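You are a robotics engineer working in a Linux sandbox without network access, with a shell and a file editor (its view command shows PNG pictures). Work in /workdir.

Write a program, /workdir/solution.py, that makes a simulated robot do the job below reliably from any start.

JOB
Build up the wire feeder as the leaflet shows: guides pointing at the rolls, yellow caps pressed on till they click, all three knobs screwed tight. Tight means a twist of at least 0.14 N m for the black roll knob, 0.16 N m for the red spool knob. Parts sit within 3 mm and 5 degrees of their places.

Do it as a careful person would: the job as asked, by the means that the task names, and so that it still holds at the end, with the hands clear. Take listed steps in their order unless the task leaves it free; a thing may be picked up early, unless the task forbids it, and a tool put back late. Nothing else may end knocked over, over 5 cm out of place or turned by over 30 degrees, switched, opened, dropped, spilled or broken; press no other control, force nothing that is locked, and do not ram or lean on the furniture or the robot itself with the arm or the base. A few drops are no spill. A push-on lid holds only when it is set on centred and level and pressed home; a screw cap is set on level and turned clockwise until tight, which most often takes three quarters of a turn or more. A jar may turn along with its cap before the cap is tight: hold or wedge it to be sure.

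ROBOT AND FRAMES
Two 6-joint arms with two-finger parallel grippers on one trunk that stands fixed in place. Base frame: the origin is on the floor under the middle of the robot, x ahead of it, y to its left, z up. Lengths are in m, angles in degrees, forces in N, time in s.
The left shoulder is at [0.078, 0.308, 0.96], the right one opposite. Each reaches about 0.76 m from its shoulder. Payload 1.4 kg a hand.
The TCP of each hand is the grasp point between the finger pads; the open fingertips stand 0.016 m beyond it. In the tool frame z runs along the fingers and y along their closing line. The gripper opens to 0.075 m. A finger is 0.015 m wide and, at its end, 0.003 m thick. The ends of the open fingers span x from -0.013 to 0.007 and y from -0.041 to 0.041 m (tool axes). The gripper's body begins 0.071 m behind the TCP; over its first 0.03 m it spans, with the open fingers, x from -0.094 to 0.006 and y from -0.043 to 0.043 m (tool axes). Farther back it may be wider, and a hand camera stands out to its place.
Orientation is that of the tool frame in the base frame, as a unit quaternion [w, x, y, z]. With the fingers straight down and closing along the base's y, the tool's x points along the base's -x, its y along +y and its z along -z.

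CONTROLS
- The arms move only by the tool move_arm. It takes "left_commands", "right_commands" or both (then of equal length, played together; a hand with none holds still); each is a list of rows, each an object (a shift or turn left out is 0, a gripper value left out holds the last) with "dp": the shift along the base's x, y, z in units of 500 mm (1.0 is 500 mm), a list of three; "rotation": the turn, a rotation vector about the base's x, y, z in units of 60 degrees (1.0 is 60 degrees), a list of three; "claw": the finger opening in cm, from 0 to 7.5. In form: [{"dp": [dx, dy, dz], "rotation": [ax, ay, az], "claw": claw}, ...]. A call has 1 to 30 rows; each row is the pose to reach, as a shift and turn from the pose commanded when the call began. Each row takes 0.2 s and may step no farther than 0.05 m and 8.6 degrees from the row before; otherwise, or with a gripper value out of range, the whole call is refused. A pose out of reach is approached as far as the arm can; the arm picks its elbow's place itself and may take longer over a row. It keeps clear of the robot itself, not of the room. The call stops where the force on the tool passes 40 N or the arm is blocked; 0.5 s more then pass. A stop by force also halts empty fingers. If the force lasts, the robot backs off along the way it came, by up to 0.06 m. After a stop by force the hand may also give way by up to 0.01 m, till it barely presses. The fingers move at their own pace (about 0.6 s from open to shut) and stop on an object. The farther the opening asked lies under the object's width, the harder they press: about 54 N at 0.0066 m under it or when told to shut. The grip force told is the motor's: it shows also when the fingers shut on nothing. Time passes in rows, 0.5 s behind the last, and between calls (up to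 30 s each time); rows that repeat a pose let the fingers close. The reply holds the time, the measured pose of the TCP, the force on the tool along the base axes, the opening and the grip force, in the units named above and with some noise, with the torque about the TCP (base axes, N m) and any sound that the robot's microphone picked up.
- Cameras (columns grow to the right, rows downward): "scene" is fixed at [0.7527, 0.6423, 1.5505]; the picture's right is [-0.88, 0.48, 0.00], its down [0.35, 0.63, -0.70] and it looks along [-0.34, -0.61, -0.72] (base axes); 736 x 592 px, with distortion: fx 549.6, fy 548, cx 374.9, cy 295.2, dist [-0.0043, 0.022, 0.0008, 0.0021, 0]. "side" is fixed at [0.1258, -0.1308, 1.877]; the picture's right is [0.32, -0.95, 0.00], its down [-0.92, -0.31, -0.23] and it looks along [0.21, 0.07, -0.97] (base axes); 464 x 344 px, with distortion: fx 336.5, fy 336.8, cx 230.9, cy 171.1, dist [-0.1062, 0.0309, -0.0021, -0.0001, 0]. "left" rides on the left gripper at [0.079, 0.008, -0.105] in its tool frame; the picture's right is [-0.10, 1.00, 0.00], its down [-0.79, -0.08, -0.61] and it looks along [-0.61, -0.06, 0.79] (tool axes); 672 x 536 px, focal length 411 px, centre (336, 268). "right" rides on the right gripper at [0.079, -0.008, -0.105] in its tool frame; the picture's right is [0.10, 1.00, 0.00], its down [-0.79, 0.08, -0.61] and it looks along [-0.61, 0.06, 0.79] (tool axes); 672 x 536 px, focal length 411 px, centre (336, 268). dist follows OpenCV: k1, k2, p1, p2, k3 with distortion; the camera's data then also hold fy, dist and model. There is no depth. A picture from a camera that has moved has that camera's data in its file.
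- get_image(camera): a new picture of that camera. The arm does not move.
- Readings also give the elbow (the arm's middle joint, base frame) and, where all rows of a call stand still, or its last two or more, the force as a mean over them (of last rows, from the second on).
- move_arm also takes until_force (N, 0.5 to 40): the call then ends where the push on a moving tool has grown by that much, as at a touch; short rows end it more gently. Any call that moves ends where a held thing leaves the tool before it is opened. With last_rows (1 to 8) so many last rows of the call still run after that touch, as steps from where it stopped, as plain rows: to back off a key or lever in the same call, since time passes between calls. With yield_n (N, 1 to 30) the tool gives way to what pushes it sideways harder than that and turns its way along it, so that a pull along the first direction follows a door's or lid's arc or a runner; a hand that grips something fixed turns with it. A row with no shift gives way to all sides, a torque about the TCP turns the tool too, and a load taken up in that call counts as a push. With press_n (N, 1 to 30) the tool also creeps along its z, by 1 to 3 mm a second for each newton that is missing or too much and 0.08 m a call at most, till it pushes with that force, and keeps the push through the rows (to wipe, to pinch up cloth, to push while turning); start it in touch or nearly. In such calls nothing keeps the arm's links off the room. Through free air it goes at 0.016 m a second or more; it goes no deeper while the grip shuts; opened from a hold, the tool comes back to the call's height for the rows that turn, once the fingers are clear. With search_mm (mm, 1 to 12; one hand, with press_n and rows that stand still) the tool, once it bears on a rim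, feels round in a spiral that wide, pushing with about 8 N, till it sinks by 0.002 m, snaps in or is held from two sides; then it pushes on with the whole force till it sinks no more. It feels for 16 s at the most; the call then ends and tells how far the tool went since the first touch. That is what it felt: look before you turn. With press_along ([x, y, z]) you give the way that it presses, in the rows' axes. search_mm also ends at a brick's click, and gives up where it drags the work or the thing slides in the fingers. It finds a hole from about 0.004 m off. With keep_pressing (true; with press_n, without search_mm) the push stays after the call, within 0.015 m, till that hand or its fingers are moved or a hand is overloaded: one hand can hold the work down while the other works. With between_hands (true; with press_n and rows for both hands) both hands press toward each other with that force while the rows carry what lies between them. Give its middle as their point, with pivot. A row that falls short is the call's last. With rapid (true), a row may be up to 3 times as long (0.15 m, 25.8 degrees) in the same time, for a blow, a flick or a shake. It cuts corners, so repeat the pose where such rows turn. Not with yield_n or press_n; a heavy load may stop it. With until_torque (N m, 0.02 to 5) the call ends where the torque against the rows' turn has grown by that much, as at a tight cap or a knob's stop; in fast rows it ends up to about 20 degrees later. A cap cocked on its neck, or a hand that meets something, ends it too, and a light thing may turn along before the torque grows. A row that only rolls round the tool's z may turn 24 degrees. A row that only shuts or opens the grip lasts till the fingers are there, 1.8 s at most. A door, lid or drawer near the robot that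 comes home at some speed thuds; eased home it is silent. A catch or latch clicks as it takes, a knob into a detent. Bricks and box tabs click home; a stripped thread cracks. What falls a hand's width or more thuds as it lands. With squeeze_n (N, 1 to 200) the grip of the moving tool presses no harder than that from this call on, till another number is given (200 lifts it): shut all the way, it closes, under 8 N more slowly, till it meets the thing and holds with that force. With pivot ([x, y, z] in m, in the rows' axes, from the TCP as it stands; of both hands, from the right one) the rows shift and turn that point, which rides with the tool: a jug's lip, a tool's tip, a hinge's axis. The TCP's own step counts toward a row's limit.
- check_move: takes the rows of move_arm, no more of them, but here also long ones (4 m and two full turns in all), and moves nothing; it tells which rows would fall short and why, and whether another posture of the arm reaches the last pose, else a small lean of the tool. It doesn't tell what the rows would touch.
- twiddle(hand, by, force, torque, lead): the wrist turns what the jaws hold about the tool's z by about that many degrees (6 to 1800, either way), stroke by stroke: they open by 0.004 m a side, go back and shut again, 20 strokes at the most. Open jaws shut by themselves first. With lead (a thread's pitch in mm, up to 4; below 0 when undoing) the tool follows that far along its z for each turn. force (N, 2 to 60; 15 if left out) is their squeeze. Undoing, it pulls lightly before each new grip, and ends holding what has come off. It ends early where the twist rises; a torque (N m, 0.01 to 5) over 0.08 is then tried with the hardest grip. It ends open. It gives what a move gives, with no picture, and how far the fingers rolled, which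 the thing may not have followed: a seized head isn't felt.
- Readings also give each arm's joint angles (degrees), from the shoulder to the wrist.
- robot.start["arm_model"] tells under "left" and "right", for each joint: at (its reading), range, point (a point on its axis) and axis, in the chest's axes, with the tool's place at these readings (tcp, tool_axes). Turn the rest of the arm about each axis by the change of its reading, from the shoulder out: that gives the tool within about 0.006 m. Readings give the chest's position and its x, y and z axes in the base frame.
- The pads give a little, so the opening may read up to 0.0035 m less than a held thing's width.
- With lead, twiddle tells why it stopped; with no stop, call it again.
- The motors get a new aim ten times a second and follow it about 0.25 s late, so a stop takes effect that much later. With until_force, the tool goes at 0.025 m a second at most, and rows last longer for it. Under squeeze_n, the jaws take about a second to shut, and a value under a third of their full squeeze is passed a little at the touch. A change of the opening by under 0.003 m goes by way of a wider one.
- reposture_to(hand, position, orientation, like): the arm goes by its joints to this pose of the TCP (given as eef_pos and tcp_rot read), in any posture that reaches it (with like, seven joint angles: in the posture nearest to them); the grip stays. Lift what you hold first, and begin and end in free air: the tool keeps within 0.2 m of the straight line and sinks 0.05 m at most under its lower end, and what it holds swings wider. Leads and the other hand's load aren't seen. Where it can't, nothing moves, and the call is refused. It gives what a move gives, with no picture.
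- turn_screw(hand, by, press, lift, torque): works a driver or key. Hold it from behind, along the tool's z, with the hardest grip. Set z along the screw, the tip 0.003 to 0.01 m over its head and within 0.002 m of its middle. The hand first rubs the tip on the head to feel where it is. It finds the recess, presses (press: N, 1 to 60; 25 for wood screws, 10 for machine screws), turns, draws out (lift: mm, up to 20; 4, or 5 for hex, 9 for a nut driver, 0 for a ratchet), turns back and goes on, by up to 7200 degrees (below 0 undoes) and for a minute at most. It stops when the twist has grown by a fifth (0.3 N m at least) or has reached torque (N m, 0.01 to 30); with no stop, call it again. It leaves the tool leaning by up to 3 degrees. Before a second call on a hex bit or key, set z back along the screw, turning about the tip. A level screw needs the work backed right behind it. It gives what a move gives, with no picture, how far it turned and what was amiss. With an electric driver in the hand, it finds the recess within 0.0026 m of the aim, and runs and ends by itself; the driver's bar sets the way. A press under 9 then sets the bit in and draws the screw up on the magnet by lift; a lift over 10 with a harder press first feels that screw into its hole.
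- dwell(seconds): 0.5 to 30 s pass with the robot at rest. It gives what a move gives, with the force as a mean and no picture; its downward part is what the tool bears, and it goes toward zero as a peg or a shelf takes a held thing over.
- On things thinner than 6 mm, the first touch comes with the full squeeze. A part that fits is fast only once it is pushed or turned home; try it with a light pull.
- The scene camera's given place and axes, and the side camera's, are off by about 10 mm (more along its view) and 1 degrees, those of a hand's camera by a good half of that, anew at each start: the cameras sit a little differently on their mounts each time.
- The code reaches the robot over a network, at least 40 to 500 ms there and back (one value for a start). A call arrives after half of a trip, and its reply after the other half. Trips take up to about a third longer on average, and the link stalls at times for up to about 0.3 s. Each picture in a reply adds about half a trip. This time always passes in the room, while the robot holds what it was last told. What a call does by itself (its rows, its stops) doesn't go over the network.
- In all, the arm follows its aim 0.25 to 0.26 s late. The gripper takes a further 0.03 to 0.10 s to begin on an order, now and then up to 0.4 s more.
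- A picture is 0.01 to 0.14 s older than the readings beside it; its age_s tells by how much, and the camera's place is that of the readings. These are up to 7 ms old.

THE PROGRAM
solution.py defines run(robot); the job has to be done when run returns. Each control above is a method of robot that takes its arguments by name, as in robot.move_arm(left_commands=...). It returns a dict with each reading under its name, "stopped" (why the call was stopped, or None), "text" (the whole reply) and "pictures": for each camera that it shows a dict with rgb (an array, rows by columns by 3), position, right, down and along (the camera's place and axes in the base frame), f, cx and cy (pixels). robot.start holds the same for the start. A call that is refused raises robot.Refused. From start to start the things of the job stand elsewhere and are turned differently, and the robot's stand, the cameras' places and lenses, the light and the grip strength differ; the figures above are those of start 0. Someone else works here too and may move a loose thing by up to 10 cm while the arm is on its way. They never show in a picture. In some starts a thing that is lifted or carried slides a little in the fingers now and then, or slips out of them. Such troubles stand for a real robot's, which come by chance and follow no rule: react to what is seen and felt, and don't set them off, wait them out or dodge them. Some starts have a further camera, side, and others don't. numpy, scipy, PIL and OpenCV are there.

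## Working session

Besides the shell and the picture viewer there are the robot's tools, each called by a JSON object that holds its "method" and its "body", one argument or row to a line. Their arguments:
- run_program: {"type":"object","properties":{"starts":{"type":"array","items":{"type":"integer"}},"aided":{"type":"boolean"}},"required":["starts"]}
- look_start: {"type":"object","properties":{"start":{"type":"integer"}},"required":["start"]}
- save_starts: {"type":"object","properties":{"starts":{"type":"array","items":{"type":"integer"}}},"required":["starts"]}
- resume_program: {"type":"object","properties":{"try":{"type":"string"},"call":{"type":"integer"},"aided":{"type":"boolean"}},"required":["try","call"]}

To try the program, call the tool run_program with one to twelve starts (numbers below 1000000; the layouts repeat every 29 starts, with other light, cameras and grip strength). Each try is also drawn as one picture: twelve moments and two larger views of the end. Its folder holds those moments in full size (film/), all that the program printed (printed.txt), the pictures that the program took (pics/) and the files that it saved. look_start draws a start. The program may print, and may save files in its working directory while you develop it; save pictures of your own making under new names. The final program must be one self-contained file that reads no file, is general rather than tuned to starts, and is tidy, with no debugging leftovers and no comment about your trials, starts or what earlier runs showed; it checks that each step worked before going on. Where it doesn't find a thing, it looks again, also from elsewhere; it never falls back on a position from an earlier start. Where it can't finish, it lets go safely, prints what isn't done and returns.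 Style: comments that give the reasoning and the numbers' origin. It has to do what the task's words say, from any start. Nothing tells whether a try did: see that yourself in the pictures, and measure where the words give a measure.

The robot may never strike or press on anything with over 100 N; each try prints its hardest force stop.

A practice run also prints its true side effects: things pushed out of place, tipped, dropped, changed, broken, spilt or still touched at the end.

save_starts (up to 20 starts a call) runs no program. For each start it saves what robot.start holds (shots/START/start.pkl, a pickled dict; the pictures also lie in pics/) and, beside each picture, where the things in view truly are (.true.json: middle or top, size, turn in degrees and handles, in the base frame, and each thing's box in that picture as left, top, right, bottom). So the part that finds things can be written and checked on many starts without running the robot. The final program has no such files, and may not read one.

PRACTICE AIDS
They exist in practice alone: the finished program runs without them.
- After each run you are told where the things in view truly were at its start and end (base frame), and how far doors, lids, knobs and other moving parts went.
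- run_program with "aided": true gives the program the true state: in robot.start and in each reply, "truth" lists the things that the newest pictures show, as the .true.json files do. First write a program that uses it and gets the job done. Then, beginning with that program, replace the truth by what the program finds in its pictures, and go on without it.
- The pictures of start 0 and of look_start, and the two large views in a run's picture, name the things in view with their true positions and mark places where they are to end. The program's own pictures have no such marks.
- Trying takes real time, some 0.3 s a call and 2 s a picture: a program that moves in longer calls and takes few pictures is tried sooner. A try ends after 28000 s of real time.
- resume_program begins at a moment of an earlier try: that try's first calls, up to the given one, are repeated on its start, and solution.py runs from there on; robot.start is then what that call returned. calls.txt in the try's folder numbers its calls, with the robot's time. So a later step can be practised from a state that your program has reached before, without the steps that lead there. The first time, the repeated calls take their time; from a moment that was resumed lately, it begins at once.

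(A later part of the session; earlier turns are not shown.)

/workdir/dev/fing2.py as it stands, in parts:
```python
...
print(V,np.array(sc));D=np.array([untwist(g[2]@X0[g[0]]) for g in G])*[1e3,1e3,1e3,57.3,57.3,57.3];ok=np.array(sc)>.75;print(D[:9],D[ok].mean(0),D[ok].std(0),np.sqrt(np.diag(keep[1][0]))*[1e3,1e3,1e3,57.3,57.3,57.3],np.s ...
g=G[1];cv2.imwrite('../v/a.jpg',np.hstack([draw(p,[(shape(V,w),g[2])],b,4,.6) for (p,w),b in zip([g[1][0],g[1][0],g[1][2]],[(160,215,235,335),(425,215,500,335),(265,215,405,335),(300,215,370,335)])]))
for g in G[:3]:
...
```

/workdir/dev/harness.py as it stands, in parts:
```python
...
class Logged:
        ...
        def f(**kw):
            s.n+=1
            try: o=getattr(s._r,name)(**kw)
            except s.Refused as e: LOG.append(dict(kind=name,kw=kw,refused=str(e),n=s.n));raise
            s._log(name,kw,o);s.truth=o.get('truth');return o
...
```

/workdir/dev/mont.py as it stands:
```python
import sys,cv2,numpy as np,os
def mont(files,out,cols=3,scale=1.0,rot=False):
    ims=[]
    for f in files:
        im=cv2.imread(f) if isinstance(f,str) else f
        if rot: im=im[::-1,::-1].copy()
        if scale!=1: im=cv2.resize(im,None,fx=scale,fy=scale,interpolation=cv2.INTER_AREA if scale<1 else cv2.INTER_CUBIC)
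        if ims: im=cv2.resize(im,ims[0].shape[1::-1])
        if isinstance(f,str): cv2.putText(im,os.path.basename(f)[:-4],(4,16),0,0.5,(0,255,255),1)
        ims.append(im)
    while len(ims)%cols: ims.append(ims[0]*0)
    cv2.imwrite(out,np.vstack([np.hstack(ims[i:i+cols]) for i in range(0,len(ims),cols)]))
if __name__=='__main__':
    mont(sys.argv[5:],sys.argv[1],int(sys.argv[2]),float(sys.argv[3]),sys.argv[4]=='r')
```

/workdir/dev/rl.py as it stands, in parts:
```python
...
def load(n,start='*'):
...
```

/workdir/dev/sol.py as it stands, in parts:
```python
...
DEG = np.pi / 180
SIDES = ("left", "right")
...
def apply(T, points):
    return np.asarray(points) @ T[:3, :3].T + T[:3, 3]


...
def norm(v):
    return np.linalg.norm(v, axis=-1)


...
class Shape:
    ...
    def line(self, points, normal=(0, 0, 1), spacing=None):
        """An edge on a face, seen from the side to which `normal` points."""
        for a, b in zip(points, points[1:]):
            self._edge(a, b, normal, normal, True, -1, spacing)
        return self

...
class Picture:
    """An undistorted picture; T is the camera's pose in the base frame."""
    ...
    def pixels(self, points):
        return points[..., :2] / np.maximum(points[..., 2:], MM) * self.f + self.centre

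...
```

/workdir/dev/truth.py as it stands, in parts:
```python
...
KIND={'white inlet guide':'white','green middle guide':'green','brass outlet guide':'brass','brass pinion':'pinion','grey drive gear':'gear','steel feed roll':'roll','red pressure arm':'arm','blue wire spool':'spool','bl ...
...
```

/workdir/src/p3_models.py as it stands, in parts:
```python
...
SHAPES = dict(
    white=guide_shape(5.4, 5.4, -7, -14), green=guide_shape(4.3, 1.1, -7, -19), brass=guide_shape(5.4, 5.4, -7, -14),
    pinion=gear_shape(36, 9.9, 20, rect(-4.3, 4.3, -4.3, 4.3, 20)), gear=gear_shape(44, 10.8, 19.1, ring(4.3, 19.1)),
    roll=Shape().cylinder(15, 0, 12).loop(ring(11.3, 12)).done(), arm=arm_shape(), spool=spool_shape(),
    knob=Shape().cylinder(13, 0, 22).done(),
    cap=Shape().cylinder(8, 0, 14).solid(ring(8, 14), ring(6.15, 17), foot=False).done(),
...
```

{"method": "run_program", "body": {
  "starts": [0,29,58,87],
  "aided": true
}}

```text
start 0: the program ran to its end; ended at 453 s after 261 calls; force stops 0; side effects: none; picture: runs/014_start0/film.png
truly, at the start (base frame, m): white inlet guide middle [0.387, 0.125, 0.756], turned 122.0 degrees; green middle guide middle [0.524, 0.243, 0.756], turned -80.0 degrees; brass outlet guide middle [0.357, -0.275, 0.756], turned 112.0 degrees; brass pinion middle [0.393, -0.484, 0.75], turned 37.0 degrees; grey drive gear middle [0.361, 0.033, 0.75], turned -81.0 degrees; steel feed roll middle [0.366, 0.279, 0.746], turned 143.0 degrees; red pressure arm middle [0.584, 0.207, 0.752], turned -70.0 degrees; grey drive gear middle [0.367, -0.137, 0.75], turned -148.0 degrees; steel feed roll middle [0.51, -0.349, 0.746], turned 107.0 degrees; red pressure arm middle [0.623, -0.396, 0.752], turned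 53.0 degrees; blue wire spool middle [0.705, 0.309, 0.762], turned -89.0 degrees; black roll knob middle [0.467, 0.391, 0.751], turned -84.0 degrees; yellow pivot cap middle [0.436, 0.313, 0.748], turned -141.0 degrees; black roll knob middle [0.519, -0.56, 0.751], turned -34.0 degrees; yellow pivot cap middle [0.401, -0.419, 0.748], turned -5.0 degrees; red spool knob middle [0.471, -0.446, 0.75], turned 103.0 degrees
truly, at the end (base frame, m): white inlet guide middle [0.387, 0.125, 0.756], turned 122.0 degrees; green middle guide middle [0.524, 0.243, 0.756], turned -80.0 degrees; brass outlet guide middle [0.489, -0.181, 0.798], turned -90.0 degrees; brass pinion middle [0.461, -0.083, 0.799], turned 88.0 degrees; grey drive gear middle [0.361, 0.033, 0.75], turned -81.0 degrees; steel feed roll middle [0.366, 0.279, 0.746], turned 143.0 degrees; red pressure arm middle [0.584, 0.207, 0.752], turned -70.0 degrees; grey drive gear middle [0.499, -0.128, 0.796], turned 66.0 degrees; steel feed roll middle [0.472, -0.146, 0.793], turned 157.0 degrees; red pressure arm middle [0.623, -0.396, 0.752], turned 53.0 degrees; blue wire spool middle [0.705, 0.309, 0.762], turned -89.0 degrees; black roll knob middle [0.467, 0.391, 0.751], turned -84.0 degrees; yellow pivot cap middle [0.436, 0.313, 0.748], turned -141.0 degrees; black roll knob middle [0.212, -0.028, 0.059], turned -79.0 degrees; yellow pivot cap middle [0.413, -0.416, 0.748], turned -25.0 degrees; red spool knob middle [0.471, -0.446, 0.75], turned 103.0 degrees
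.37  0.55 -0.11] (0.74, -25.0, 0)   ["right joints allow a turn about the tool's z of", 'stops so far']
1.0]]
stops so far: 1
{'name': 'yellow pivot cap', 'centre': [0.413, -0.416, 0.748], 'size': [0.016, 0.016, 0.017], 'yaw': -25.0, 'tilt': 0, 'foot_top_z': [0.74, 0.757]} [ 530.41 -117.61  801.87]

calls 261 real 536 cpu 13

start 29: the program ran to its end; ended at 614 s after 343 calls; force stops 0; side effects: none; picture: runs/014_start29/film.png
truly, at the start (base frame, m): white inlet guide middle [0.387, 0.125, 0.756], turned 122.0 degrees; green middle guide middle [0.524, 0.243, 0.756], turned -80.0 degrees; brass outlet guide middle [0.357, -0.275, 0.756], turned 112.0 degrees; brass pinion middle [0.394, -0.484, 0.75], turned 37.0 degrees; grey drive gear middle [0.361, 0.033, 0.75], turned -81.0 degrees; steel feed roll middle [0.365, 0.279, 0.746], turned 143.0 degrees; red pressure arm middle [0.584, 0.207, 0.752], turned -70.0 degrees; grey drive gear middle [0.367, -0.137, 0.75], turned -148.0 degrees; steel feed roll middle [0.51, -0.349, 0.746], turned 107.0 degrees; red pressure arm middle [0.623, -0.396, 0.752], turned 53.0 degrees; blue wire spool middle [0.705, 0.31, 0.762], turned -89.0 degrees; black roll knob middle [0.467, 0.391, 0.751], turned -84.0 degrees; yellow pivot cap middle [0.436, 0.314, 0.748], turned -141.0 degrees; black roll knob middle [0.52, -0.56, 0.751], turned -34.0 degrees; yellow pivot cap middle [0.402, -0.418, 0.748], turned -5.0 degrees; red spool knob middle [0.471, -0.446, 0.75], turned 103.0 degrees
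truly, at the end (base frame, m): white inlet guide middle [0.387, 0.125, 0.756], turned 122.0 degrees; green middle guide middle [0.524, 0.243, 0.756], turned -80.0 degrees; brass outlet guide middle [0.494, -0.185, 0.802], turned -95.0 degrees; brass pinion middle [0.356, -0.538, 0.75], turned 37.0 degrees; grey drive gear middle [0.361, 0.033, 0.75], turned -81.0 degrees; steel feed roll middle [0.365, 0.279, 0.746], turned 143.0 degrees; red pressure arm middle [0.584, 0.207, 0.752], turned -70.0 degrees; grey drive gear middle [0.509, -0.141, 0.796], turned -12.0 degrees; steel feed roll middle [0.461, -0.172, 0.788], turned -119.0 degrees; red pressure arm middle [0.623, -0.396, 0.752], turned 53.0 degrees; blue wire spool middle [0.705, 0.31, 0.762], turned -89.0 degrees; black roll knob middle [0.467, 0.391, 0.751], turned -84.0 degrees; yellow pivot cap middle [0.436, 0.314, 0.748], turned -141.0 degrees; black roll knob middle [0.466, -0.124, 0.795], turned 20.0 degrees; yellow pivot cap middle [0.445, -0.443, 0.748], turned -117.0 degrees; red spool knob middle [0.471, -0.446, 0.75], turned 103.0 degrees
6  0.24 -0.02] (0.74, -117.0, 0)   ["right joints allow a turn about the tool's z of", 'stops so far']
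1.0]]
stops so far: 1
{'name': 'yellow pivot cap', 'centre': [0.445, -0.443, 0.748], 'size': [0.016, 0.016, 0.017], 'yaw': -117.0, 'tilt': 0, 'foot_top_z': [0.74, 0.757]} [ 530.12 -118.03  802.61]

calls 343 real 694 cpu 13

start 58: the program ran to its end; ended at 715 s after 400 calls; force stops 1, the hardest at 40 N; side effects: none; picture: runs/014_start58/film.png
truly, at the start (base frame, m): white inlet guide middle [0.387, 0.125, 0.756], turned 122.0 degrees; green middle guide middle [0.524, 0.243, 0.756], turned -80.0 degrees; brass outlet guide middle [0.357, -0.275, 0.756], turned 112.0 degrees; brass pinion middle [0.394, -0.484, 0.75], turned 37.0 degrees; grey drive gear middle [0.361, 0.033, 0.75], turned -81.0 degrees; steel feed roll middle [0.365, 0.279, 0.746], turned 143.0 degrees; red pressure arm middle [0.584, 0.207, 0.752], turned -70.0 degrees; grey drive gear middle [0.367, -0.137, 0.75], turned -148.0 degrees; steel feed roll middle [0.51, -0.349, 0.746], turned 107.0 degrees; red pressure arm middle [0.623, -0.396, 0.752], turned 53.0 degrees; blue wire spool middle [0.705, 0.31, 0.762], turned -89.0 degrees; black roll knob middle [0.467, 0.391, 0.751], turned -84.0 degrees; yellow pivot cap middle [0.436, 0.314, 0.748], turned -141.0 degrees; black roll knob middle [0.52, -0.56, 0.751], turned -34.0 degrees; yellow pivot cap middle [0.402, -0.418, 0.748], turned -5.0 degrees; red spool knob middle [0.471, -0.446, 0.75], turned 103.0 degrees
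truly, at the end (base frame, m): white inlet guide middle [0.387, 0.125, 0.756], turned 122.0 degrees; green middle guide middle [0.524, 0.243, 0.756], turned -80.0 degrees; brass outlet guide middle [0.489, -0.181, 0.798], turned -93.0 degrees; brass pinion middle [0.348, -0.424, 0.75], turned 45.0 degrees; grey drive gear middle [0.361, 0.033, 0.75], turned -81.0 degrees; steel feed roll middle [0.365, 0.279, 0.746], turned 143.0 degrees; red pressure arm middle [0.584, 0.207, 0.752], turned -70.0 degrees; grey drive gear middle [0.497, -0.129, 0.796], turned -146.0 degrees; steel feed roll middle [0.51, -0.349, 0.746], turned 107.0 degrees; red pressure arm middle [0.623, -0.396, 0.752], turned 53.0 degrees; blue wire spool middle [0.705, 0.31, 0.762], turned -89.0 degrees; black roll knob middle [0.467, 0.391, 0.751], turned -84.0 degrees; yellow pivot cap middle [0.436, 0.314, 0.748], turned -141.0 degrees; black roll knob middle [0.632, -0.038, 0.751], turned -47.0 degrees; yellow pivot cap middle [0.402, -0.418, 0.748], turned -5.0 degrees; red spool knob middle [0.471, -0.446, 0.75], turned 103.0 degrees
.0, 0)   ["right joints allow a turn about the tool's z of", 'stops so far']
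.0001, 1.0]]
stops so far: 1, the hardest at 40 N
{'name': 'yellow pivot cap', 'centre': [0.402, -0.418, 0.748], 'size': [0.016, 0.016, 0.017], 'yaw': -5.0, 'tilt': 0, 'foot_top_z': [0.74, 0.757]} [ 530.87 -117.37  801.01]

calls 400 real 660 cpu 14

start 87: the program ran to its end; ended at 590 s after 321 calls; force stops 0; side effects: none; picture: runs/014_start87/film.png
truly, at the start (base frame, m): white inlet guide middle [0.387, 0.125, 0.756], turned 122.0 degrees; green middle guide middle [0.524, 0.243, 0.756], turned -80.0 degrees; brass outlet guide middle [0.357, -0.275, 0.756], turned 112.0 degrees; brass pinion middle [0.394, -0.484, 0.75], turned 37.0 degrees; grey drive gear middle [0.361, 0.033, 0.75], turned -81.0 degrees; steel feed roll middle [0.365, 0.279, 0.746], turned 143.0 degrees; red pressure arm middle [0.584, 0.207, 0.752], turned -70.0 degrees; grey drive gear middle [0.367, -0.137, 0.75], turned -148.0 degrees; steel feed roll middle [0.51, -0.349, 0.746], turned 107.0 degrees; red pressure arm middle [0.623, -0.396, 0.752], turned 53.0 degrees; blue wire spool middle [0.705, 0.31, 0.762], turned -89.0 degrees; black roll knob middle [0.467, 0.391, 0.751], turned -84.0 degrees; yellow pivot cap middle [0.436, 0.314, 0.748], turned -141.0 degrees; black roll knob middle [0.52, -0.56, 0.751], turned -34.0 degrees; yellow pivot cap middle [0.402, -0.418, 0.748], turned -5.0 degrees; red spool knob middle [0.471, -0.446, 0.75], turned 103.0 degrees
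truly, at the end (base frame, m): white inlet guide middle [0.387, 0.125, 0.756], turned 122.0 degrees; green middle guide middle [0.524, 0.243, 0.756], turned -80.0 degrees; brass outlet guide middle [0.488, -0.181, 0.798], turned -89.0 degrees; brass pinion middle [0.462, -0.084, 0.799], turned 111.0 degrees; grey drive gear middle [0.361, 0.033, 0.75], turned -81.0 degrees; steel feed roll middle [0.365, 0.279, 0.746], turned 143.0 degrees; red pressure arm middle [0.584, 0.207, 0.752], turned -70.0 degrees; grey drive gear middle [0.497, -0.128, 0.796], turned 67.0 degrees; steel feed roll middle [0.469, -0.144, 0.795], turned 126.0 degrees; red pressure arm middle [0.623, -0.396, 0.752], turned 53.0 degrees; blue wire spool middle [0.705, 0.31, 0.762], turned -89.0 degrees; black roll knob middle [0.467, 0.391, 0.751], turned -84.0 degrees; yellow pivot cap middle [0.436, 0.314, 0.748], turned -141.0 degrees; black roll knob middle [0.386, -0.12, 0.751], turned 0.0 degrees; yellow pivot cap middle [0.605, -0.117, 0.748], turned 139.0 degrees; red spool knob middle [0.471, -0.446, 0.75], turned 103.0 degrees
3  0.49 -0.03] (0.807, 36.0, 1)   ["right joints allow a turn about the tool's z of", 'stops so far']
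1.0]]
stops so far: 1
{'name': 'yellow pivot cap', 'centre': [0.605, -0.117, 0.748], 'size': [0.016, 0.016, 0.017], 'yaw': 139.0, 'tilt': 90, 'foot_top_z': [0.739, 0.757]} [ 530.4  -117.78  801.56]

calls 321 real 679 cpu 13
```

```bash
cd /workdir/runs; sed -e 's/\["right joints.*//' -e 's/  */ /g' 014_start0/out.txt | cut -c1-190 | head -75
```

```text
left fingers 0.94
right fingers 0.97
seen 6
[507.37 -46.85 777.37 -89.41]
[array([-0.16, -0.09, -0.09, -0.08, -0.06, -0.08])]
brass seen 0.71 [ 365.05 -273.97 736.27] -68 [0.357, -0.275]
 plan pitch 0 [ -2.52 22.31 27.96 -48.07 -1.23 -69.62] [ 20.49 48.5 -26.27 -20.04 -1.09 65.94]
 hover 1 [-0.09 -0.73 -0.68 -0.11 -0.1 -0.24]
 again 0.71 [ 0.47 -1.19 -1.68 0.05 -0.03 0.91]
 grasp 1 [-0.2 1.14 -1.61 -0.2 -0.12 -0.12]
 shut 0.0132 53.8 0.77 [-0.24 -0.42 -2.16 -0.81 -0.18 0.17]
 held 0.75 [-0.23 -0.22 0.37 -0.63 -0.15 -0.29] plate 0.93 375 [-0.96 -0.7 0.38 -0.07 -0.14 0.06] true-est [-9.11 -1.97 4.82] tilt 0
 held 0.80 [-0.02 0.02 0.13 0.04 -0.08 -0.38] plate 0.94 364 [ 0.39 -0.23 -0.23 0.01 0.01 0.01] true-est [-8.67 -1.01 5.28] tilt 1
 pre [-2.01 -0.01 2.36 0.27 -0.09 -0.5 ] F [0.8, 0.0, 0.7] -0.06 lead [ 0.11 1.58 -0.05 -0.1 -0.85 1.07] (0.792, -90.0, 1) 
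 peck [0. 0.] [-0.57 -0.2 0. ] [-0.4 0.47 -4.77 0.31 -0.05 -0.5 ] F [-0.8, -0.6, 1.6] 0.0 lead [-0. 1.52 0.13 0.17 -0.15 0. ] (0.784, -90.0, 1) 
 peck [ 0. -0.] [ 0.34 -0.16 0. ] [-0.21 -0.36 -5.84 0.31 0.08 -0.56] F [-0.8, 0.6, 2.2] -0.02 lead [ 0.03 1.49 -0.04 0.41 -0.04 0.01] (0.783, -90.0, 1) 
 peck [-0.42 -0.18] [0.51 0.07 0. ] [-2.91 -0.49 -0.69 0.59 0.19 -0.46] F [-1.1, -0.6, 4.9] 0.03 lead [-0.07 2.11 -0.04 -0.34 0.06 -0.01] (0.789, -90.0, 1) 
 peck [-0.36 -0.19] [-0.44 -0.17 0. ] [-0.11 -0.58 -5.17 0.26 0.04 -0.48] F [-0.9, -0.4, 0.2] 0.0 lead [ 0.09 1.57 -0.02 0.4 -0.17 -0.09] (0.784, -90.0, 1) 
 held 0.79 [-0.18 0.1 0.19 0.19 0.09 -0.01] plate 0.87 335 [-0.7 0.1 -0.36 -0.01 -0.01 -0.03] true-est [-9.42 -1.02 4.26] tilt 1
 peck [ 0.7 -0.72] [ 0.23 -0.27 0. ] [-0.87 -1.15 -1.53 0.3 0.16 -0.57] F [-4.6, -1.0, 1.6] 0.0 lead [ 0.04 2.24 -0.33 0.13 -0.15 0.03] (0.788, -90.0, 1) 
 peck [-0.04 0.02] [-0.1 0.23 0. ] [-0.65 0.28 -6.94 0.41 0.02 -0.46] F [-1.6, -0.5, 1.2] -0.02 lead [-0.06 1.37 -0.1 0.5 0.04 -0.02] (0.782, -90.0, 1) 
 peck [1.02 0.7 ] [ 0.24 -0.06 0. ] [-0.15 -0.25 -5.74 0.3 -0.04 -0.56] F [-1.9, -0.7, -0.1] 0.0 lead [ 0.06 1.45 0. 0.17 -0.06 0.01] (0.783, -90.0, 1) 
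 peck [-0.65 -0.94] [ 0.61 -0.13 0. ] [-2.93 -0.89 -0.64 0.52 0.15 -0.47] F [-5.7, -1.0, 3.5] 0.02 lead [-0.06 2.24 -0.19 -0.15 -0.02 -0.01] (0.789, -90.0, 1) 
 peck [0.22 1.17] [-0.66 0.23 0. ] [ 2.15 2.82 -0.03 -0.58 -0.56 -0.51] F [-2.0, -0.5, 3.8] 0.0 lead [-0.05 2.17 0.05 0.37 -0.05 0.1 ] (0.789, -90.0, 0) 
 held 0.75 [-0.16 -0.12 0.25 -0.3 0.07 0.85] plate 0.92 348 [ 0.68 0.04 0.14 -0.1 -0.1 -0.09] true-est [-9.55 -0.92 4.56] tilt 0
 peck [0.63 0.15] [ 0.39 -0.35 0. ] [ 0.38 -1.09 -5.99 -0.04 -0.02 0.43] F [-1.6, -1.1, 0.6] -0.03 lead [ 0.1 1.42 0.06 0.24 -0.06 -0.12] (0.783, -90.0, 1) 
 peck [1.43 1.04] [0.18 0.46 0. ] [ 0.13 1.61 0.36 -0.19 -0.85 0.37] F [-5.8, -1.4, 3.9] -0.01 lead [ 0.01 2.19 0.09 -0.28 -0.24 0.03] (0.789, -90.0, 1) 
 peck [0.25 0.46] [ 0.01 -0.31 0. ] [ 0.28 2.28 0.09 -0.38 -0.56 0.6 ] F [-3.1, -1.1, 4.2] 0.0 lead [-0.15 2.31 -0.11 0.18 0.03 0.01] (0.789, -90.0, 1) 
 peck [-0.75 0.51] [ 0.29 -0.37 0. ] [-1.3 -0.4 -0. 0.08 0.03 0.56] F [-4.9, -1.2, 4.7] 0.01 lead [ 0.04 2.06 0.22 -0.34 0.03 -0.01] (0.789, -90.0, 1) 
 peck [0.18 0.33] [-0.32 0.04 0. ] [-0.43 0.14 -5.73 0.09 0.05 0.48] F [-1.9, -0.6, 0.9] 0.0 lead [-0.02 1.49 -0.04 0.35 0.05 0.09] (0.783, -90.0, 1) 
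 held 0.81 [ 0.05 0.12 -0.02 0.31 -0.02 -0.82] plate 0.85 329 [ 0. -0.38 0.13 0.07 0.07 0.03] true-est [-9.57 -1.22 4.52] tilt 1
 seated [ 0.6 -0.26 -7.22 0.09 -0.09 -0.26] F [6.9, 2.2, 0.5] -0.03 lead [ 0.06 -1.65 1.44 -1.47 -0.05 1.01] (0.782, -90.0, 1) 
 held 0.77 [ 0.02 0.08 0.02 0.2 -0.05 0.31] plate 0.87 323 [-0.62 0.28 -0.37 0. 0.11 -0.04] true-est [-8.93 -1.34 4.46] tilt 1
 seated [ 0.25 0.3 -6.83 0.28 -0.04 0.09] F [6.9, 2.2, 0.5] -0.03 lead [ 0.06 -1.65 1.44 -1.47 -0.05 1.01] (0.782, -90.0, 1) 
{'name': 'brass outlet guide', 'centre': [0.489, -0.181, 0.798], 'size': [0.034, 0.014, 0.032], 'yaw': -90.0, 'tilt': 0, 'foot_top_z': [0.782, 0.814]} [ 497.6 -179.95 777.37]
pinion seen 0.29 [ 394.09 -482.68 735. ] 54 [0.393, -0.484]
 plan pitch 0 [-26.34 42.34 -1.81 -38.02 -1.41 16.34] [ 26.43 56.73 -39.14 -15.56 -0.99 -0. ]
 hover 1 [ 0.52 -0.31 1.56 0.14 0.02 -0.17]
 again 0.16 [-0.86 0.57 -0.29 -0.02 0.01 -0.1 ]
 grasp 2 [ 1.72 0.85 -2.19 0.03 0.63 -0.04]
 shut 0.0186 54.1 0.15 [ 0.84 -0.91 -2.17 -0.06 -0.78 -3.76]
 held 0.15 [-0.22 -0.04 -0.07 0.19 -0.16 -0.24] plate 0.91 500 [-0.47 0.34 0.17 -0.05 -0.01 -0.05] true-est [1.73 3.54 7.85] tilt 0
 held 0.15 [ 0.35 -0.33 0.02 0.02 -0.04 0.74] plate 0.93 484 [-0.31 0.17 -0.3 0.01 0.01 -0.01] true-est [1.19 4. 8.12] tilt 1
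 pre [-0.72 0.29 3.12 0.51 0.09 0.89] F [5.5, 4.3, -0.4] -0.07 lead [-0.18 -2.12 0.86 -0.85 -0.86 0.72] (0.804, 75.0, 1) 
 peck [ 0. -0.] [-0.34 -0.17 0. ] [-0.26 -0.06 -2.8 0.74 0.38 1.01] F [-4.0, -2.1, 1.9] 0.01 lead [-0.01 1.7 0.24 -0.05 -0.01 -0.08] (0.798, 75.0, 1) 
 peck [-0. 0.] [ 0.16 -0.24 -1.03] [-2.59 -0.54 -3.01 1.03 0.79 -0.2 ] F [-1.1, 0.2, 3.5] -0.02 lead [-0.04 1.84 -0.08 -0.14 -0.01 0.19] (0.798, 74.0, 1) 
 peck [ 0.83 -0.39] [-0.39 -0.42 0. ] [ 1.01 0.6 -2.72 0.06 0.88 -0.1 ] F [-1.9, -0.9, 3.6] -0.02 lead [-0.09 1.85 0.02 0.26 0.08 0.04] (0.797, 74.0, 1) 
 peck [-0.8 0.81] [0.52 0.3 0. ] [-2.14 -0.76 -2.73 0.98 0.83 -0.14] F [-3.1, -2.1, 3.3] 0.0 lead [ 0.1 1.77 0.09 -0.21 -0.13 -0.1 ] (0.797, 74.0, 1) 
 held 0.16 [-0.18 0.57 -0.14 0.22 -0.06 -1.29] plate 0.93 469 [-0.07 -0.4 0.02 0.02 -0.08 0.15] true-est [1.75 3.39 8.1 ] tilt 1
 peck [-0.27 0.62] [-0.31 0.54 1.61] [-1.12 1.78 -3.07 1.06 -0.19 0.06] F [-5.3, -3.3, 2.5] 0.01 lead [-0.04 1.78 0.05 0.1 -0.23 0.02] (0.798, 75.0, 0) 
 peck [0.57 0.59] [ 0.04 -0.54 0. ] [-0.61 -1.52 -3.01 0.84 0.81 0.11] F [-5.1, -1.9, 1.8] 0.0 lead [-0.02 1.75 0.03 -0.16 0.41 -0.01] (0.797, 75.0, 1) 
 peck [-0.35 0.3 ] [0.03 0.44 0. ] [-2.09 0.48 -2.76 1.24 0.25 0.11] F [-6.3, -3.7, 1.2] -0.01 lead [-0.01 1.77 0.08 -0.13 -0.2 0.01] (0.798, 75.0, 1) 
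 peck [-0.67 -1.18] [ 0.11 -0.63 0. ] [-0.4 -3.59 -3.02 0.82 1.21 0.14] F [-4.7, -2.0, 1.4] 0.0 lead [ 0.06 1.88 -0.11 0.15 0.38 -0.09] (0.797, 75.0, 2) 
 peck [ 1.08 -0.83] [-0.27 0.52 0. ] [-0.32 -0.22 -3.17 0.72 0.41 0.06] F [-5.8, -3.9, 2.5] -0.02 lead [-0.05 1.91 -0.18 0.2 -0.13 0.12] (0.798, 75.0, 1) 
 held 0.16 [ 0.17 -0.32 -0.11 0.04 -0.23 -1.26] plate 0.92 468 [-0.4 -0.5 -0.19 -0.03 -0.13 -0.06] true-est [0.78 3.46 8.32] tilt 1
 peck [-0.69 0.52] [0.43 0.61 1.17] [-2.61 2.2 -3.09 1.46 -0.53 0.29] F [-2.6, -1.6, 3.2] 0.03 lead [-0.12 1.86 -0.06 0.07 -0.26 -0.07] (0.798, 77.0, 1) 
 peck [0.37 0.97] [-0.18 -0.72 0. ] [ 1.11 -1.77 -2.9 0.68 0.39 0.12] F [-3.8, -3.2, 2.1] 0.02 lead [ 0.1 1.72 0.13 -0.01 0.41 0.02] (0.797, 77.0, 1) 
 peck [-1.14 1.2 ] [0.37 1.08 0. ] [-2.09 1.95 -2.9 1.58 -0.81 0.08] F [-4.4, -1.8, 2.8] 0.03 lead [ 0.02 1.81 0.04 0.06 -0.35 -0.01] (0.798, 77.0, 1) 
 peck [-0.28 0.03] [ 0.08 -0.74 0. ] [-2.06 -3.1 -2.71 1.49 0.6 0.08] F [0.8, -0.7, 2.9] 0.0 lead [ 0.01 1.72 0.1 -0.41 0.51 0. ] (0.797, 77.0, 2) 
 held 0.13 [-0.35 -0.02 0.02 0.23 -0.03 -1.23] plate 0.92 474 [ 0.29 0.05 0.34 0.09 0.05 -0.03] true-est [0.56 4.82 8.26] tilt 2
 seated [-1.18 -3.45 -3.83 0.22 0.46 -0.06] F [4.8, 2.3, 4.0] -0.08 lead [ 0.5 -0.51 1.88 -3.41 -0.44 0.72] (0.797, 78.0, 1) 
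 held 0.14 [ 0.11 0.03 -0.17 0. -0.02 -0.68] plate 0.94 475 [ 0.63 0.42 -0.75 -0.02 0.14 0.03] true-est [0.53 4.62 8.5 ] tilt 1
 seated [-2.04 -3.4 -3.26 0.34 0.5 -0.78] F [4.8, 2.3, 4.0] -0.08 lead [ 0.5 -0.51 1.88 -3.41 -0.44 0.72] (0.797, 78.0, 1) 
{'name': 'brass pinion', 'centre': [0.463, -0.092, 0.801], 'size': [0.036, 0.036, 0.02], 'yaw': 99.0, 'tilt': 45, 'foot_top_z': [0.779, 0.824]} [ 463.45 -102.3 777.37]
gear seen 0.33 [ 370.44 -138.22 733.85] 8 [0.367, -0.137]
 plan pitch 0 [ 28.7 36.51 7.89 -42.39 -0.98 5.12] [ 21.78 57.48 -40.47 -14.93 -1.01 4.65]
 hover 1 [ 0.09 -0.78 0.12 0.06 0.07 -0.17]
 again 0.27 [ 2. -0.58 -1.69 0.04 0.03 1.5 ]
 grasp 2 [ 2.99 0.44 -1.85 -0.15 0.72 0.2 ]
 shut 0.021 54.0 0.28 [ 2.26 1.6 -1.97 0.39 -0.68 -2.59]
 held 0.26 [ 0.66 -0.66 -0.04 0.03 -0.04 0.23] plate 0.85 483 [-0.64 0.56 0.39 -0. -0.05 -0.09] true-est [-4.89 -0.35 7.57] tilt 1
 held 0.27 [ 0.2 -0.28 -0.03 -0.04 -0.1 -0.99] plate 0.87 483 [-0.49 0.44 -0.36 -0.04 -0.03 0.05] true-est [-5.27 -0.01 7.2 ] tilt 0
 pre [ 0.63 0.14 3.44 0.07 0.07 -0.98] F [7.0, 2.6, -2.0] 0.07 lead [-0.13 -1.99 0.74 -0.52 -0.87 -1.01] (0.818, -155.0, 0) 
 peck [-0. -0.] [-0.11 0.03 0. ] [-0.74 -0.06 -2.41 -0.27 0.75 -1.01] F [-2.9, -1.5, 2.0] -0.02 lead [-0.04 1.68 0.34 -0.23 0.08 0.07] (0.812, -155.0, 1) 
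 peck [ 0. -0.] [ 0.03 -0.07 0. ] [-1.03 0.55 -2.73 -0.23 0.73 -0.91] F [-2.1, -0.4, 3.6] 0.03 lead [-0.05 1.94 -0.13 0.14 -0.08 -0.01] (0.812, -155.0, 1) 
```

```bash
cd /workdir/dev; cat plot.py; cat > t.py <<'E'
from rl import *
import re
from mont import mont
def scat(sets,lim,title):
    im=np.full((400,400,3),255,np.uint8);f=lambda x,y:(int(200+x/lim*200),int(200-y/lim*200))
    for k in np.arange(-int(lim*2),int(lim*2)+1)*(.5 if lim<2 else 1): c=(0,0,0) if k==0 else (220,220,220);cv2.line(im,f(k,-lim),f(k,lim),c);cv2.line(im,f(-lim,k),f(lim,k),c)
    for pts,c in sets:
        for x,y in pts: cv2.circle(im,f(x,y),2,c,-1)
    cv2.putText(im,title,(4,14),0,.5,(0,0,0));return im
D=[];W={}
for st in(0,29,58,87):
    L,P=load(14,st);qs=[]
    for e in L:
        if e.get('tag')=='sent':qs.append(e['q'])
        if e.get('tag')=='where' and e['what'].startswith('peck'):
            d=np.array(re.findall(r'\[([^\]]*)\]',e['what'])[1].split(),float);t=e['t'];m=dict(brass=.789,pinion=.7975,gear=.812,roll=.8015,knob=.812,cap=.815)[e['part']]
            inn=t['foot_top_z'][0]<m-.0018;W.setdefault(e['part'],[]).append((*e['e'][:3],inn,st))
            if not inn and not last and e['part']!='brass':D.append(np.r_[d,(qs[-1]-qs[-2])/DEG])
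            last=inn
        elif e.get('tag')=='where': last=False
D=np.array(D);ims=[scat([(D[:,[k,6+k]],(200,0,0))],1.5,f'j{k+4}') for k in range(2)]
print(D[:,3:].std(0))
for k,v in W.items():
    v=np.array(v);print(k,[(st,int(v[v[:,4]==st,3].sum()),int((v[:,4]==st).sum())) for st in(0,29,58,87)]);ims.append(scat([(v[v[:,3]==0,:2],(0,0,220)),(v[v[:,3]==1,:2],(0,160,0))],4,k))
mont(ims,'../v/a.jpg',4)
E
python t.py; cd ../runs; for s in 0 29 87; do sed -e 's/\["right joints.*//' -e 's/  */ /g' 014_start$s/out.txt | cut -c1-190 | grep -A17 "^knob seen" | tail -12; done
```

```text
import numpy as np,cv2
def plot(panels,out,w=900,h=170):
    ims=[]
    for name,series in panels:
        im=np.full((h,w,3),255,np.uint8);lo=min(np.min(s) for s in series);hi=max(np.max(s) for s in series)+1e-9
        if lo<0<hi: y=int(h-8-(0-lo)/(hi-lo)*(h-16));cv2.line(im,(0,y),(w,y),(200,200,200))
        for s,c in zip(series,[(200,0,0),(0,0,220),(0,150,0),(0,0,0)]):
            p=np.c_[np.linspace(5,w-5,len(s)),h-8-(np.array(s)-lo)/(hi-lo)*(h-16)].astype(np.int32);cv2.polylines(im,[p],False,c,1,cv2.LINE_AA)
            for x in p:cv2.circle(im,tuple(x.tolist()),1,c,-1)
        cv2.putText(im,f'{name} [{lo:.2f},{hi:.2f}]',(5,14),0,.45,(0,0,0));im[-1]=0;ims.append(im)
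    cv2.imwrite(out,np.vstack(ims))
[0.07 0.32 0.31 0.34 0.55 0.23]
brass [(0, 7, 14), (29, 6, 24), (58, 7, 16), (87, 6, 13)]
pinion [(0, 0, 13), (29, 13, 13), (58, 13, 13), (87, 0, 40)]
gear [(0, 0, 13), (29, 1, 21), (58, 2, 40), (87, 0, 40)]
roll [(0, 4, 13), (29, 0, 40), (58, 40, 40), (87, 6, 13)]
knob [(0, 0, 5), (29, 0, 35), (58, 27, 40), (87, 0, 5)]
cap [(0, 5, 5), (29, 5, 5), (58, 40, 40), (87, 0, 5)]
 held 0.30 [-0.11 -0.21 -0.09 -0.02 0.1 -0.03] plate 0.82 585 [ 0.11 0.75 0.72 -0.1 -0.11 -0.02] true-est [ 2.82 6.17 11.56] tilt 0
 held 0.32 [-0.3 -1.08 -0.36 -0.34 -0.12 -0.37] plate 0.80 582 [ 0.19 -0.2 0.04 0.03 -0.02 0.07] true-est [ 1.56 6.58 12.21] tilt 0
 pre [-0.18 -0.5 4.42 -0.1 0.17 -0.51] F [0.0, -0.1, 1.9] 0.06 lead [-0.41 1.28 1.06 -1.12 -0.41 -0.71] (0.824, 22.0, 0) 
 peck [ 0. -0.] [-0.4 0.12 0. ] [-3.25 -1.16 -7. 0.76 1.17 -0.43] F [-2.4, -0.7, 0.9] -0.02 lead [-0.04 1.31 -0.02 -0.14 0.07 -0.01] (0.812, 22.0, 1) 
 peck [-0. 0.] [-0.18 -0.03 0. ] [-2.92 -0.59 -6.92 0.77 1.1 -0.5 ] F [-2.9, -0.7, 3.3] 0.01 lead [-0.02 1.19 0.1 -0.16 -0.05 0.09] (0.812, 22.0, 1) 
 peck [0.74 0.46] [-0.26 -0.1 0. ] [-3.01 -0.26 -6.59 0.69 1.04 -0.42] F [-0.9, -0.9, 1.7] 0.01 lead [-0.04 1.4 -0.11 -0.11 -0.07 -0.02] (0.813, 22.0, 1) 
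 peck [-0.49 0.21] [-0.02 -0.15 0. ] [-2.71 -0.74 -6.43 0.62 1.11 -0.48] F [-2.3, -0.8, 0.5] 0.01 lead [ 0.02 1.3 0.06 -0.06 -0.03 0.01] (0.813, 22.0, 1) 
 held 0.30 [-0.49 -0.16 -0.21 -0.2 0.05 -0.36] plate 0.78 561 [-0.47 -0.86 -0.32 -0. -0.04 0.02] true-est [ 2.25 7.74 11.85] tilt 1
 peck [-0.37 -0.05] [0.03 0.3 0. ] [-1.86 -1.67 -6.71 0.73 0.88 -0.93] F [-4.8, -1.8, 1.9] 0.02 lead [ 0.11 1.25 0.06 0.03 -0.1 0. ] (0.812, 22.0, 1) 
 held 0.27 [-0.85 0.19 0.09 0.18 -0.01 -0.07] plate 0.80 567 [ 0.29 1.03 0.19 0.09 0.03 -0.16] true-est [ 3.31 7.63 12.48] tilt 1
 stroke 0 25 [ 0. 0. -15. -0. -0. -60.59] F [-4.8, -0.7, 0.5] -0.05 lead [-0.38 1.27 -0.52 0.36 0.84 0.79] (0.785, -25.0, 43) 
 turn [ 0.67 0.58 -14.8 -0.47 -0.72 -85.36] F [5.7, 0.8, -1.6] 0.23 lead [ 0.16 -1.95 0.95 -1.46 -1. -4.17] (0.785, -25.0, 43) 
 held 0.28 [-1.01 -0.74 -0.03 0.27 0.14 0.18] plate 0.85 611 [ 0.11 0.23 0.77 -0.08 -0.12 0.03] true-est [ 3.89 7.85 10.13] tilt 0
 held 0.27 [ 0.82 -0.95 0.18 0.05 -0.12 -0.04] plate 0.82 602 [-0.11 -0.05 0.03 -0.04 -0.05 -0.01] true-est [ 2.77 7.19 10.01] tilt 1
 pre [-1.21 -2.73 3.87 0.43 0.49 -0.21] F [-0.6, -1.7, 1.7] 0.06 lead [ 0.48 1.48 0.51 -1.07 -0.6 -0.91] (0.822, 20.0, 1) 
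 peck [0. 0.] [-0.74 0.63 0. ] [ 0.46 -0.02 1.96 0.86 -0.53 -0.12] F [-4.7, -2.0, 3.6] -0.01 lead [ 0.12 2.6 -0.14 0.1 -0.32 -0.01] (0.821, 21.0, 0) 
 peck [-0. 0.] [-0.06 0.06 0. ] [-0.11 0.26 2.09 1.03 -0.52 -0.07] F [-4.1, -1.0, 3.0] 0.02 lead [-0. 2.5 0.05 -0.17 -0.06 -0.01] (0.821, 21.0, 0) 
 peck [-0.3 0.18] [-0.11 -0. 0. ] [-0.67 0.88 2.01 1.1 -0.45 0.02] F [-3.1, -0.5, 4.2] -0.05 lead [-0.06 2.49 0.05 -0.17 -0.01 0. ] (0.821, 21.0, 0) 
 peck [ 0.1 -0.96] [-0.16 -0.6 0. ] [ 1.28 -2.03 3.73 0.12 0.02 -0.21] F [-2.4, -1.1, 4.4] 0.03 lead [-0.02 2.74 0.01 -0.09 0.43 -0.01] (0.822, 20.0, 1) 
 held 0.27 [-0.37 1.06 -0.32 0.12 0.05 -0.04] plate 0.82 608 [-0.08 0.33 -0.73 0.05 -0.05 -0.04] true-est [ 3.71 7.11 10.74] tilt 1
 peck [-0.27 -1.16] [-0.3 0.15 0. ] [ 0.04 -1.1 4.15 0.26 0.07 -0.19] F [-5.6, -1.6, 4.6] -0.01 lead [-0.02 2.68 0.18 -0.37 0.07 0.01] (0.822, 20.0, 1) 
 peck [-0.6 -0.27] [-0.24 0.3 0. ] [-1.07 -0.24 3.31 0.71 -0.03 -0.11] F [-4.9, -1.7, 4.8] 0.03 lead [ 0.01 2.7 0.01 -0.28 -0.1 -0. ] (0.822, 20.0, 0) 
 peck [-0.17 0.42] [-0.48 0.09 0. ] [-0.43 0.09 3.13 0.49 -0.26 -0.09] F [-3.2, -1.4, 4.4] -0.01 lead [-0.01 2.86 -0.27 0.01 0.09 0. ] (0.822, 20.0, 0) 
 peck [ 0.05 -0.87] [-0.26 -0.32 0. ] [ 0.83 -2.44 4.47 0.06 0. -0.36] F [-3.1, -0.6, 4.7] 0.04 lead [ 0.09 2.78 0.1 -0.33 0.16 -0. ] (0.823, 20.0, 1) 
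 held 0.28 [ 0.25 -0.01 -0.03 -0.09 -0.28 -0.15] plate 0.87 638 [ 0.37 0.05 0.8 -0.01 -0.01 0.11] true-est [6.48 7.27 9.61] tilt 0
 held 0.31 [-0.08 0.02 0.03 0. -0.07 0.17] plate 0.83 624 [-0.21 -0.23 -0.33 0.02 -0.06 0. ] true-est [ 6.33 7.8 10.04] tilt 1
 pre [-1.97 -0.57 3.9 0.23 0.15 0.29] F [-1.1, -0.5, 2.7] -0.07 lead [ 0.15 1.54 0.32 -0.56 -0.78 0.8 ] (0.82, 21.0, 1) 
 peck [0. 0.] [-0.73 -0.06 0. ] [-1.1 -0.59 -3.2 0.42 0.33 0.22] F [-2.9, -1.2, 1.6] -0.03 lead [ 0.03 1.76 0.04 -0.04 -0.06 0.03] (0.813, 21.0, 1) 
 peck [0. 0.] [-0.02 0.05 0. ] [-1.49 -0.4 -4.33 0.42 0.52 0.27] F [-4.6, -1.7, 1.6] 0.0 lead [-0.06 1.62 0.02 -0.01 0.14 0. ] (0.812, 21.0, 1) 
 peck [-0.78 -0.16] [ 0.18 -0.01 0. ] [-2.24 -1.23 -4.15 0.57 0.65 0.21] F [-1.9, -0.4, 1.8] -0.01 lead [ 0.05 1.66 -0.01 -0.03 -0.03 -0. ] (0.812, 21.0, 1) 
 peck [0.65 0.04] [-0.35 0.04 0. ] [-1.58 -0.39 -3.55 0.43 0.5 0.27] F [-5.2, -1.3, 2.0] -0.02 lead [-0.04 1.7 0.03 -0.18 0.04 0. ] (0.813, 21.0, 1) 
 held 0.29 [-0.43 -0.5 0.09 -0.03 0.15 0.14] plate 0.83 620 [-0.02 -0.19 -0.02 0.01 -0.06 -0. ] true-est [6.52 8.32 9.39] tilt 1
 peck [-1.24 -1.41] [ 0.29 -0.07 0. ] [-2.07 -1.5 -4.17 0.53 0.75 0.41] F [-3.9, -1.5, 2.6] 0.0 lead [ 0.01 1.66 -0.02 0.13 -0.08 0. ] (0.812, 21.0, 1) 
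 held 0.29 [0.33 0.67 0.13 0.09 0.11 0.16] plate 0.85 618 [ 0.11 0.07 -0.19 0.04 0.06 -0. ] true-est [6.9 7.07 8.83] tilt 1
 stroke 0 25 [ 0. 0. 0. -0. 0. -60.54] F [-5.6, -1.8, -0.6] -0.03 lead [-0.28 1.26 -0.67 0.53 0.89 0.72] (0.793, -3.0, 53) 
 turn [ -0.56 -1.42 -0.24 -0.1 -0.17 -87.87] F [5.6, 1.2, -0.8] 0.06 lead [ 0.46 -1.7 0.29 -0.72 -0.82 -1.86] (0.791, -2.0, 58) 
```

View /workdir/v/a.jpg

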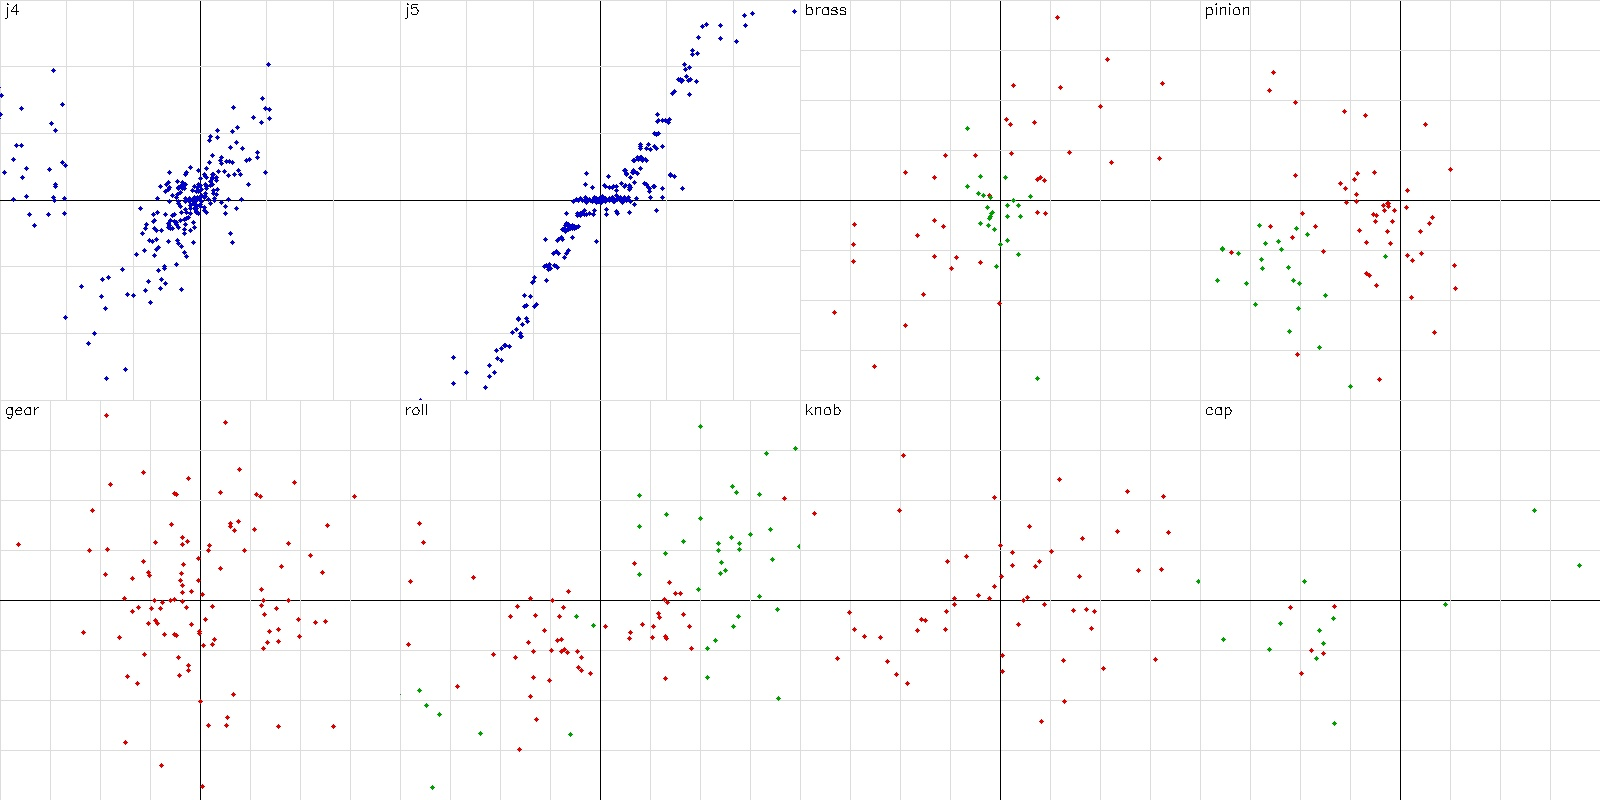

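```bash
cd /workdir/dev; cat > t.py <<'E'
from rl import *; from truth import *; from mont import mont
import json
K=list(SHAPES);S={k:[] for k in K};tb=[];ims=[]
def sil(pic,sh,V):
    m=np.zeros(pic.size[::-1],np.uint8)
    for _,_,c in sh.solids: cv2.fillConvexPoly(m,cv2.convexHull(np.round(pic.pixels(apply(V,c))).astype(np.int32)),1)
    return m
for i in range(29):
    st=pickle.load(open(f'../shots/{i}/start.pkl','rb'))
    for c in SIDES:
        pic=Picture(st['pictures'][c]);l=np.log(cv2.GaussianBlur(pic.smooth,(0,0),1)+8);F=np.dstack([l[...,0]-l[...,1],l[...,2]-l[...,1],l.mean(2)])
        g=(F[...,0]<-.08)&(F[...,1]<-.03);t=np.median(F[g],0);tb.append(np.r_[t,F[g].std(0),g.mean()])
        d=norm((F-t)[...,:2]);
        if i in(1,7,16,22) : ims+=[pic.rgb[:,:,::-1],cv2.cvtColor(np.clip(d*800,0,255).astype(np.uint8),8)]
        for th in json.load(open(f'../shots/{i}/pics/000_{c}.true.json'))['things']:
            if th['name'] in KIND:
                x0,y0,x1,y1=th['box']
                if y1<230 and y0>25 and x0>25 and x1<640:
                    n,lab,stt,cen=cv2.connectedComponentsWithStats((d>.11).astype(np.uint8));ok=np.flatnonzero(stt[:,4]>60);j=ok[np.argmin(norm(cen[ok]-[(x0+x1)/2,(y0+y1)/2]))]
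                    if .25<stt[j,4]/((x1-x0)*(y1-y0))<1.3: S[KIND[th['name']]].append(np.median((F-t)[cv2.erode((lab==j).astype(np.uint8),np.ones((5,5)))>0],0))
tb=np.array(tb);print(tb.mean(0),tb.min(0),tb.max(0))
for k in K:
    v=np.array(S[k]);print(k,len(v),np.nanmedian(v,0),np.nanpercentile(v,5,0),np.nanpercentile(v,95,0))
mont(ims,'../v/a.jpg',4,.6)
E
python t.py 2>&1 | grep -v -i warn
```

```text
Traceback (most recent call last):
  File "/workdir/dev/t.py", line 17, in <module>
    x0,y0,x1,y1=th['box']
                ~~^^^^^^^
KeyError: 'box'
```

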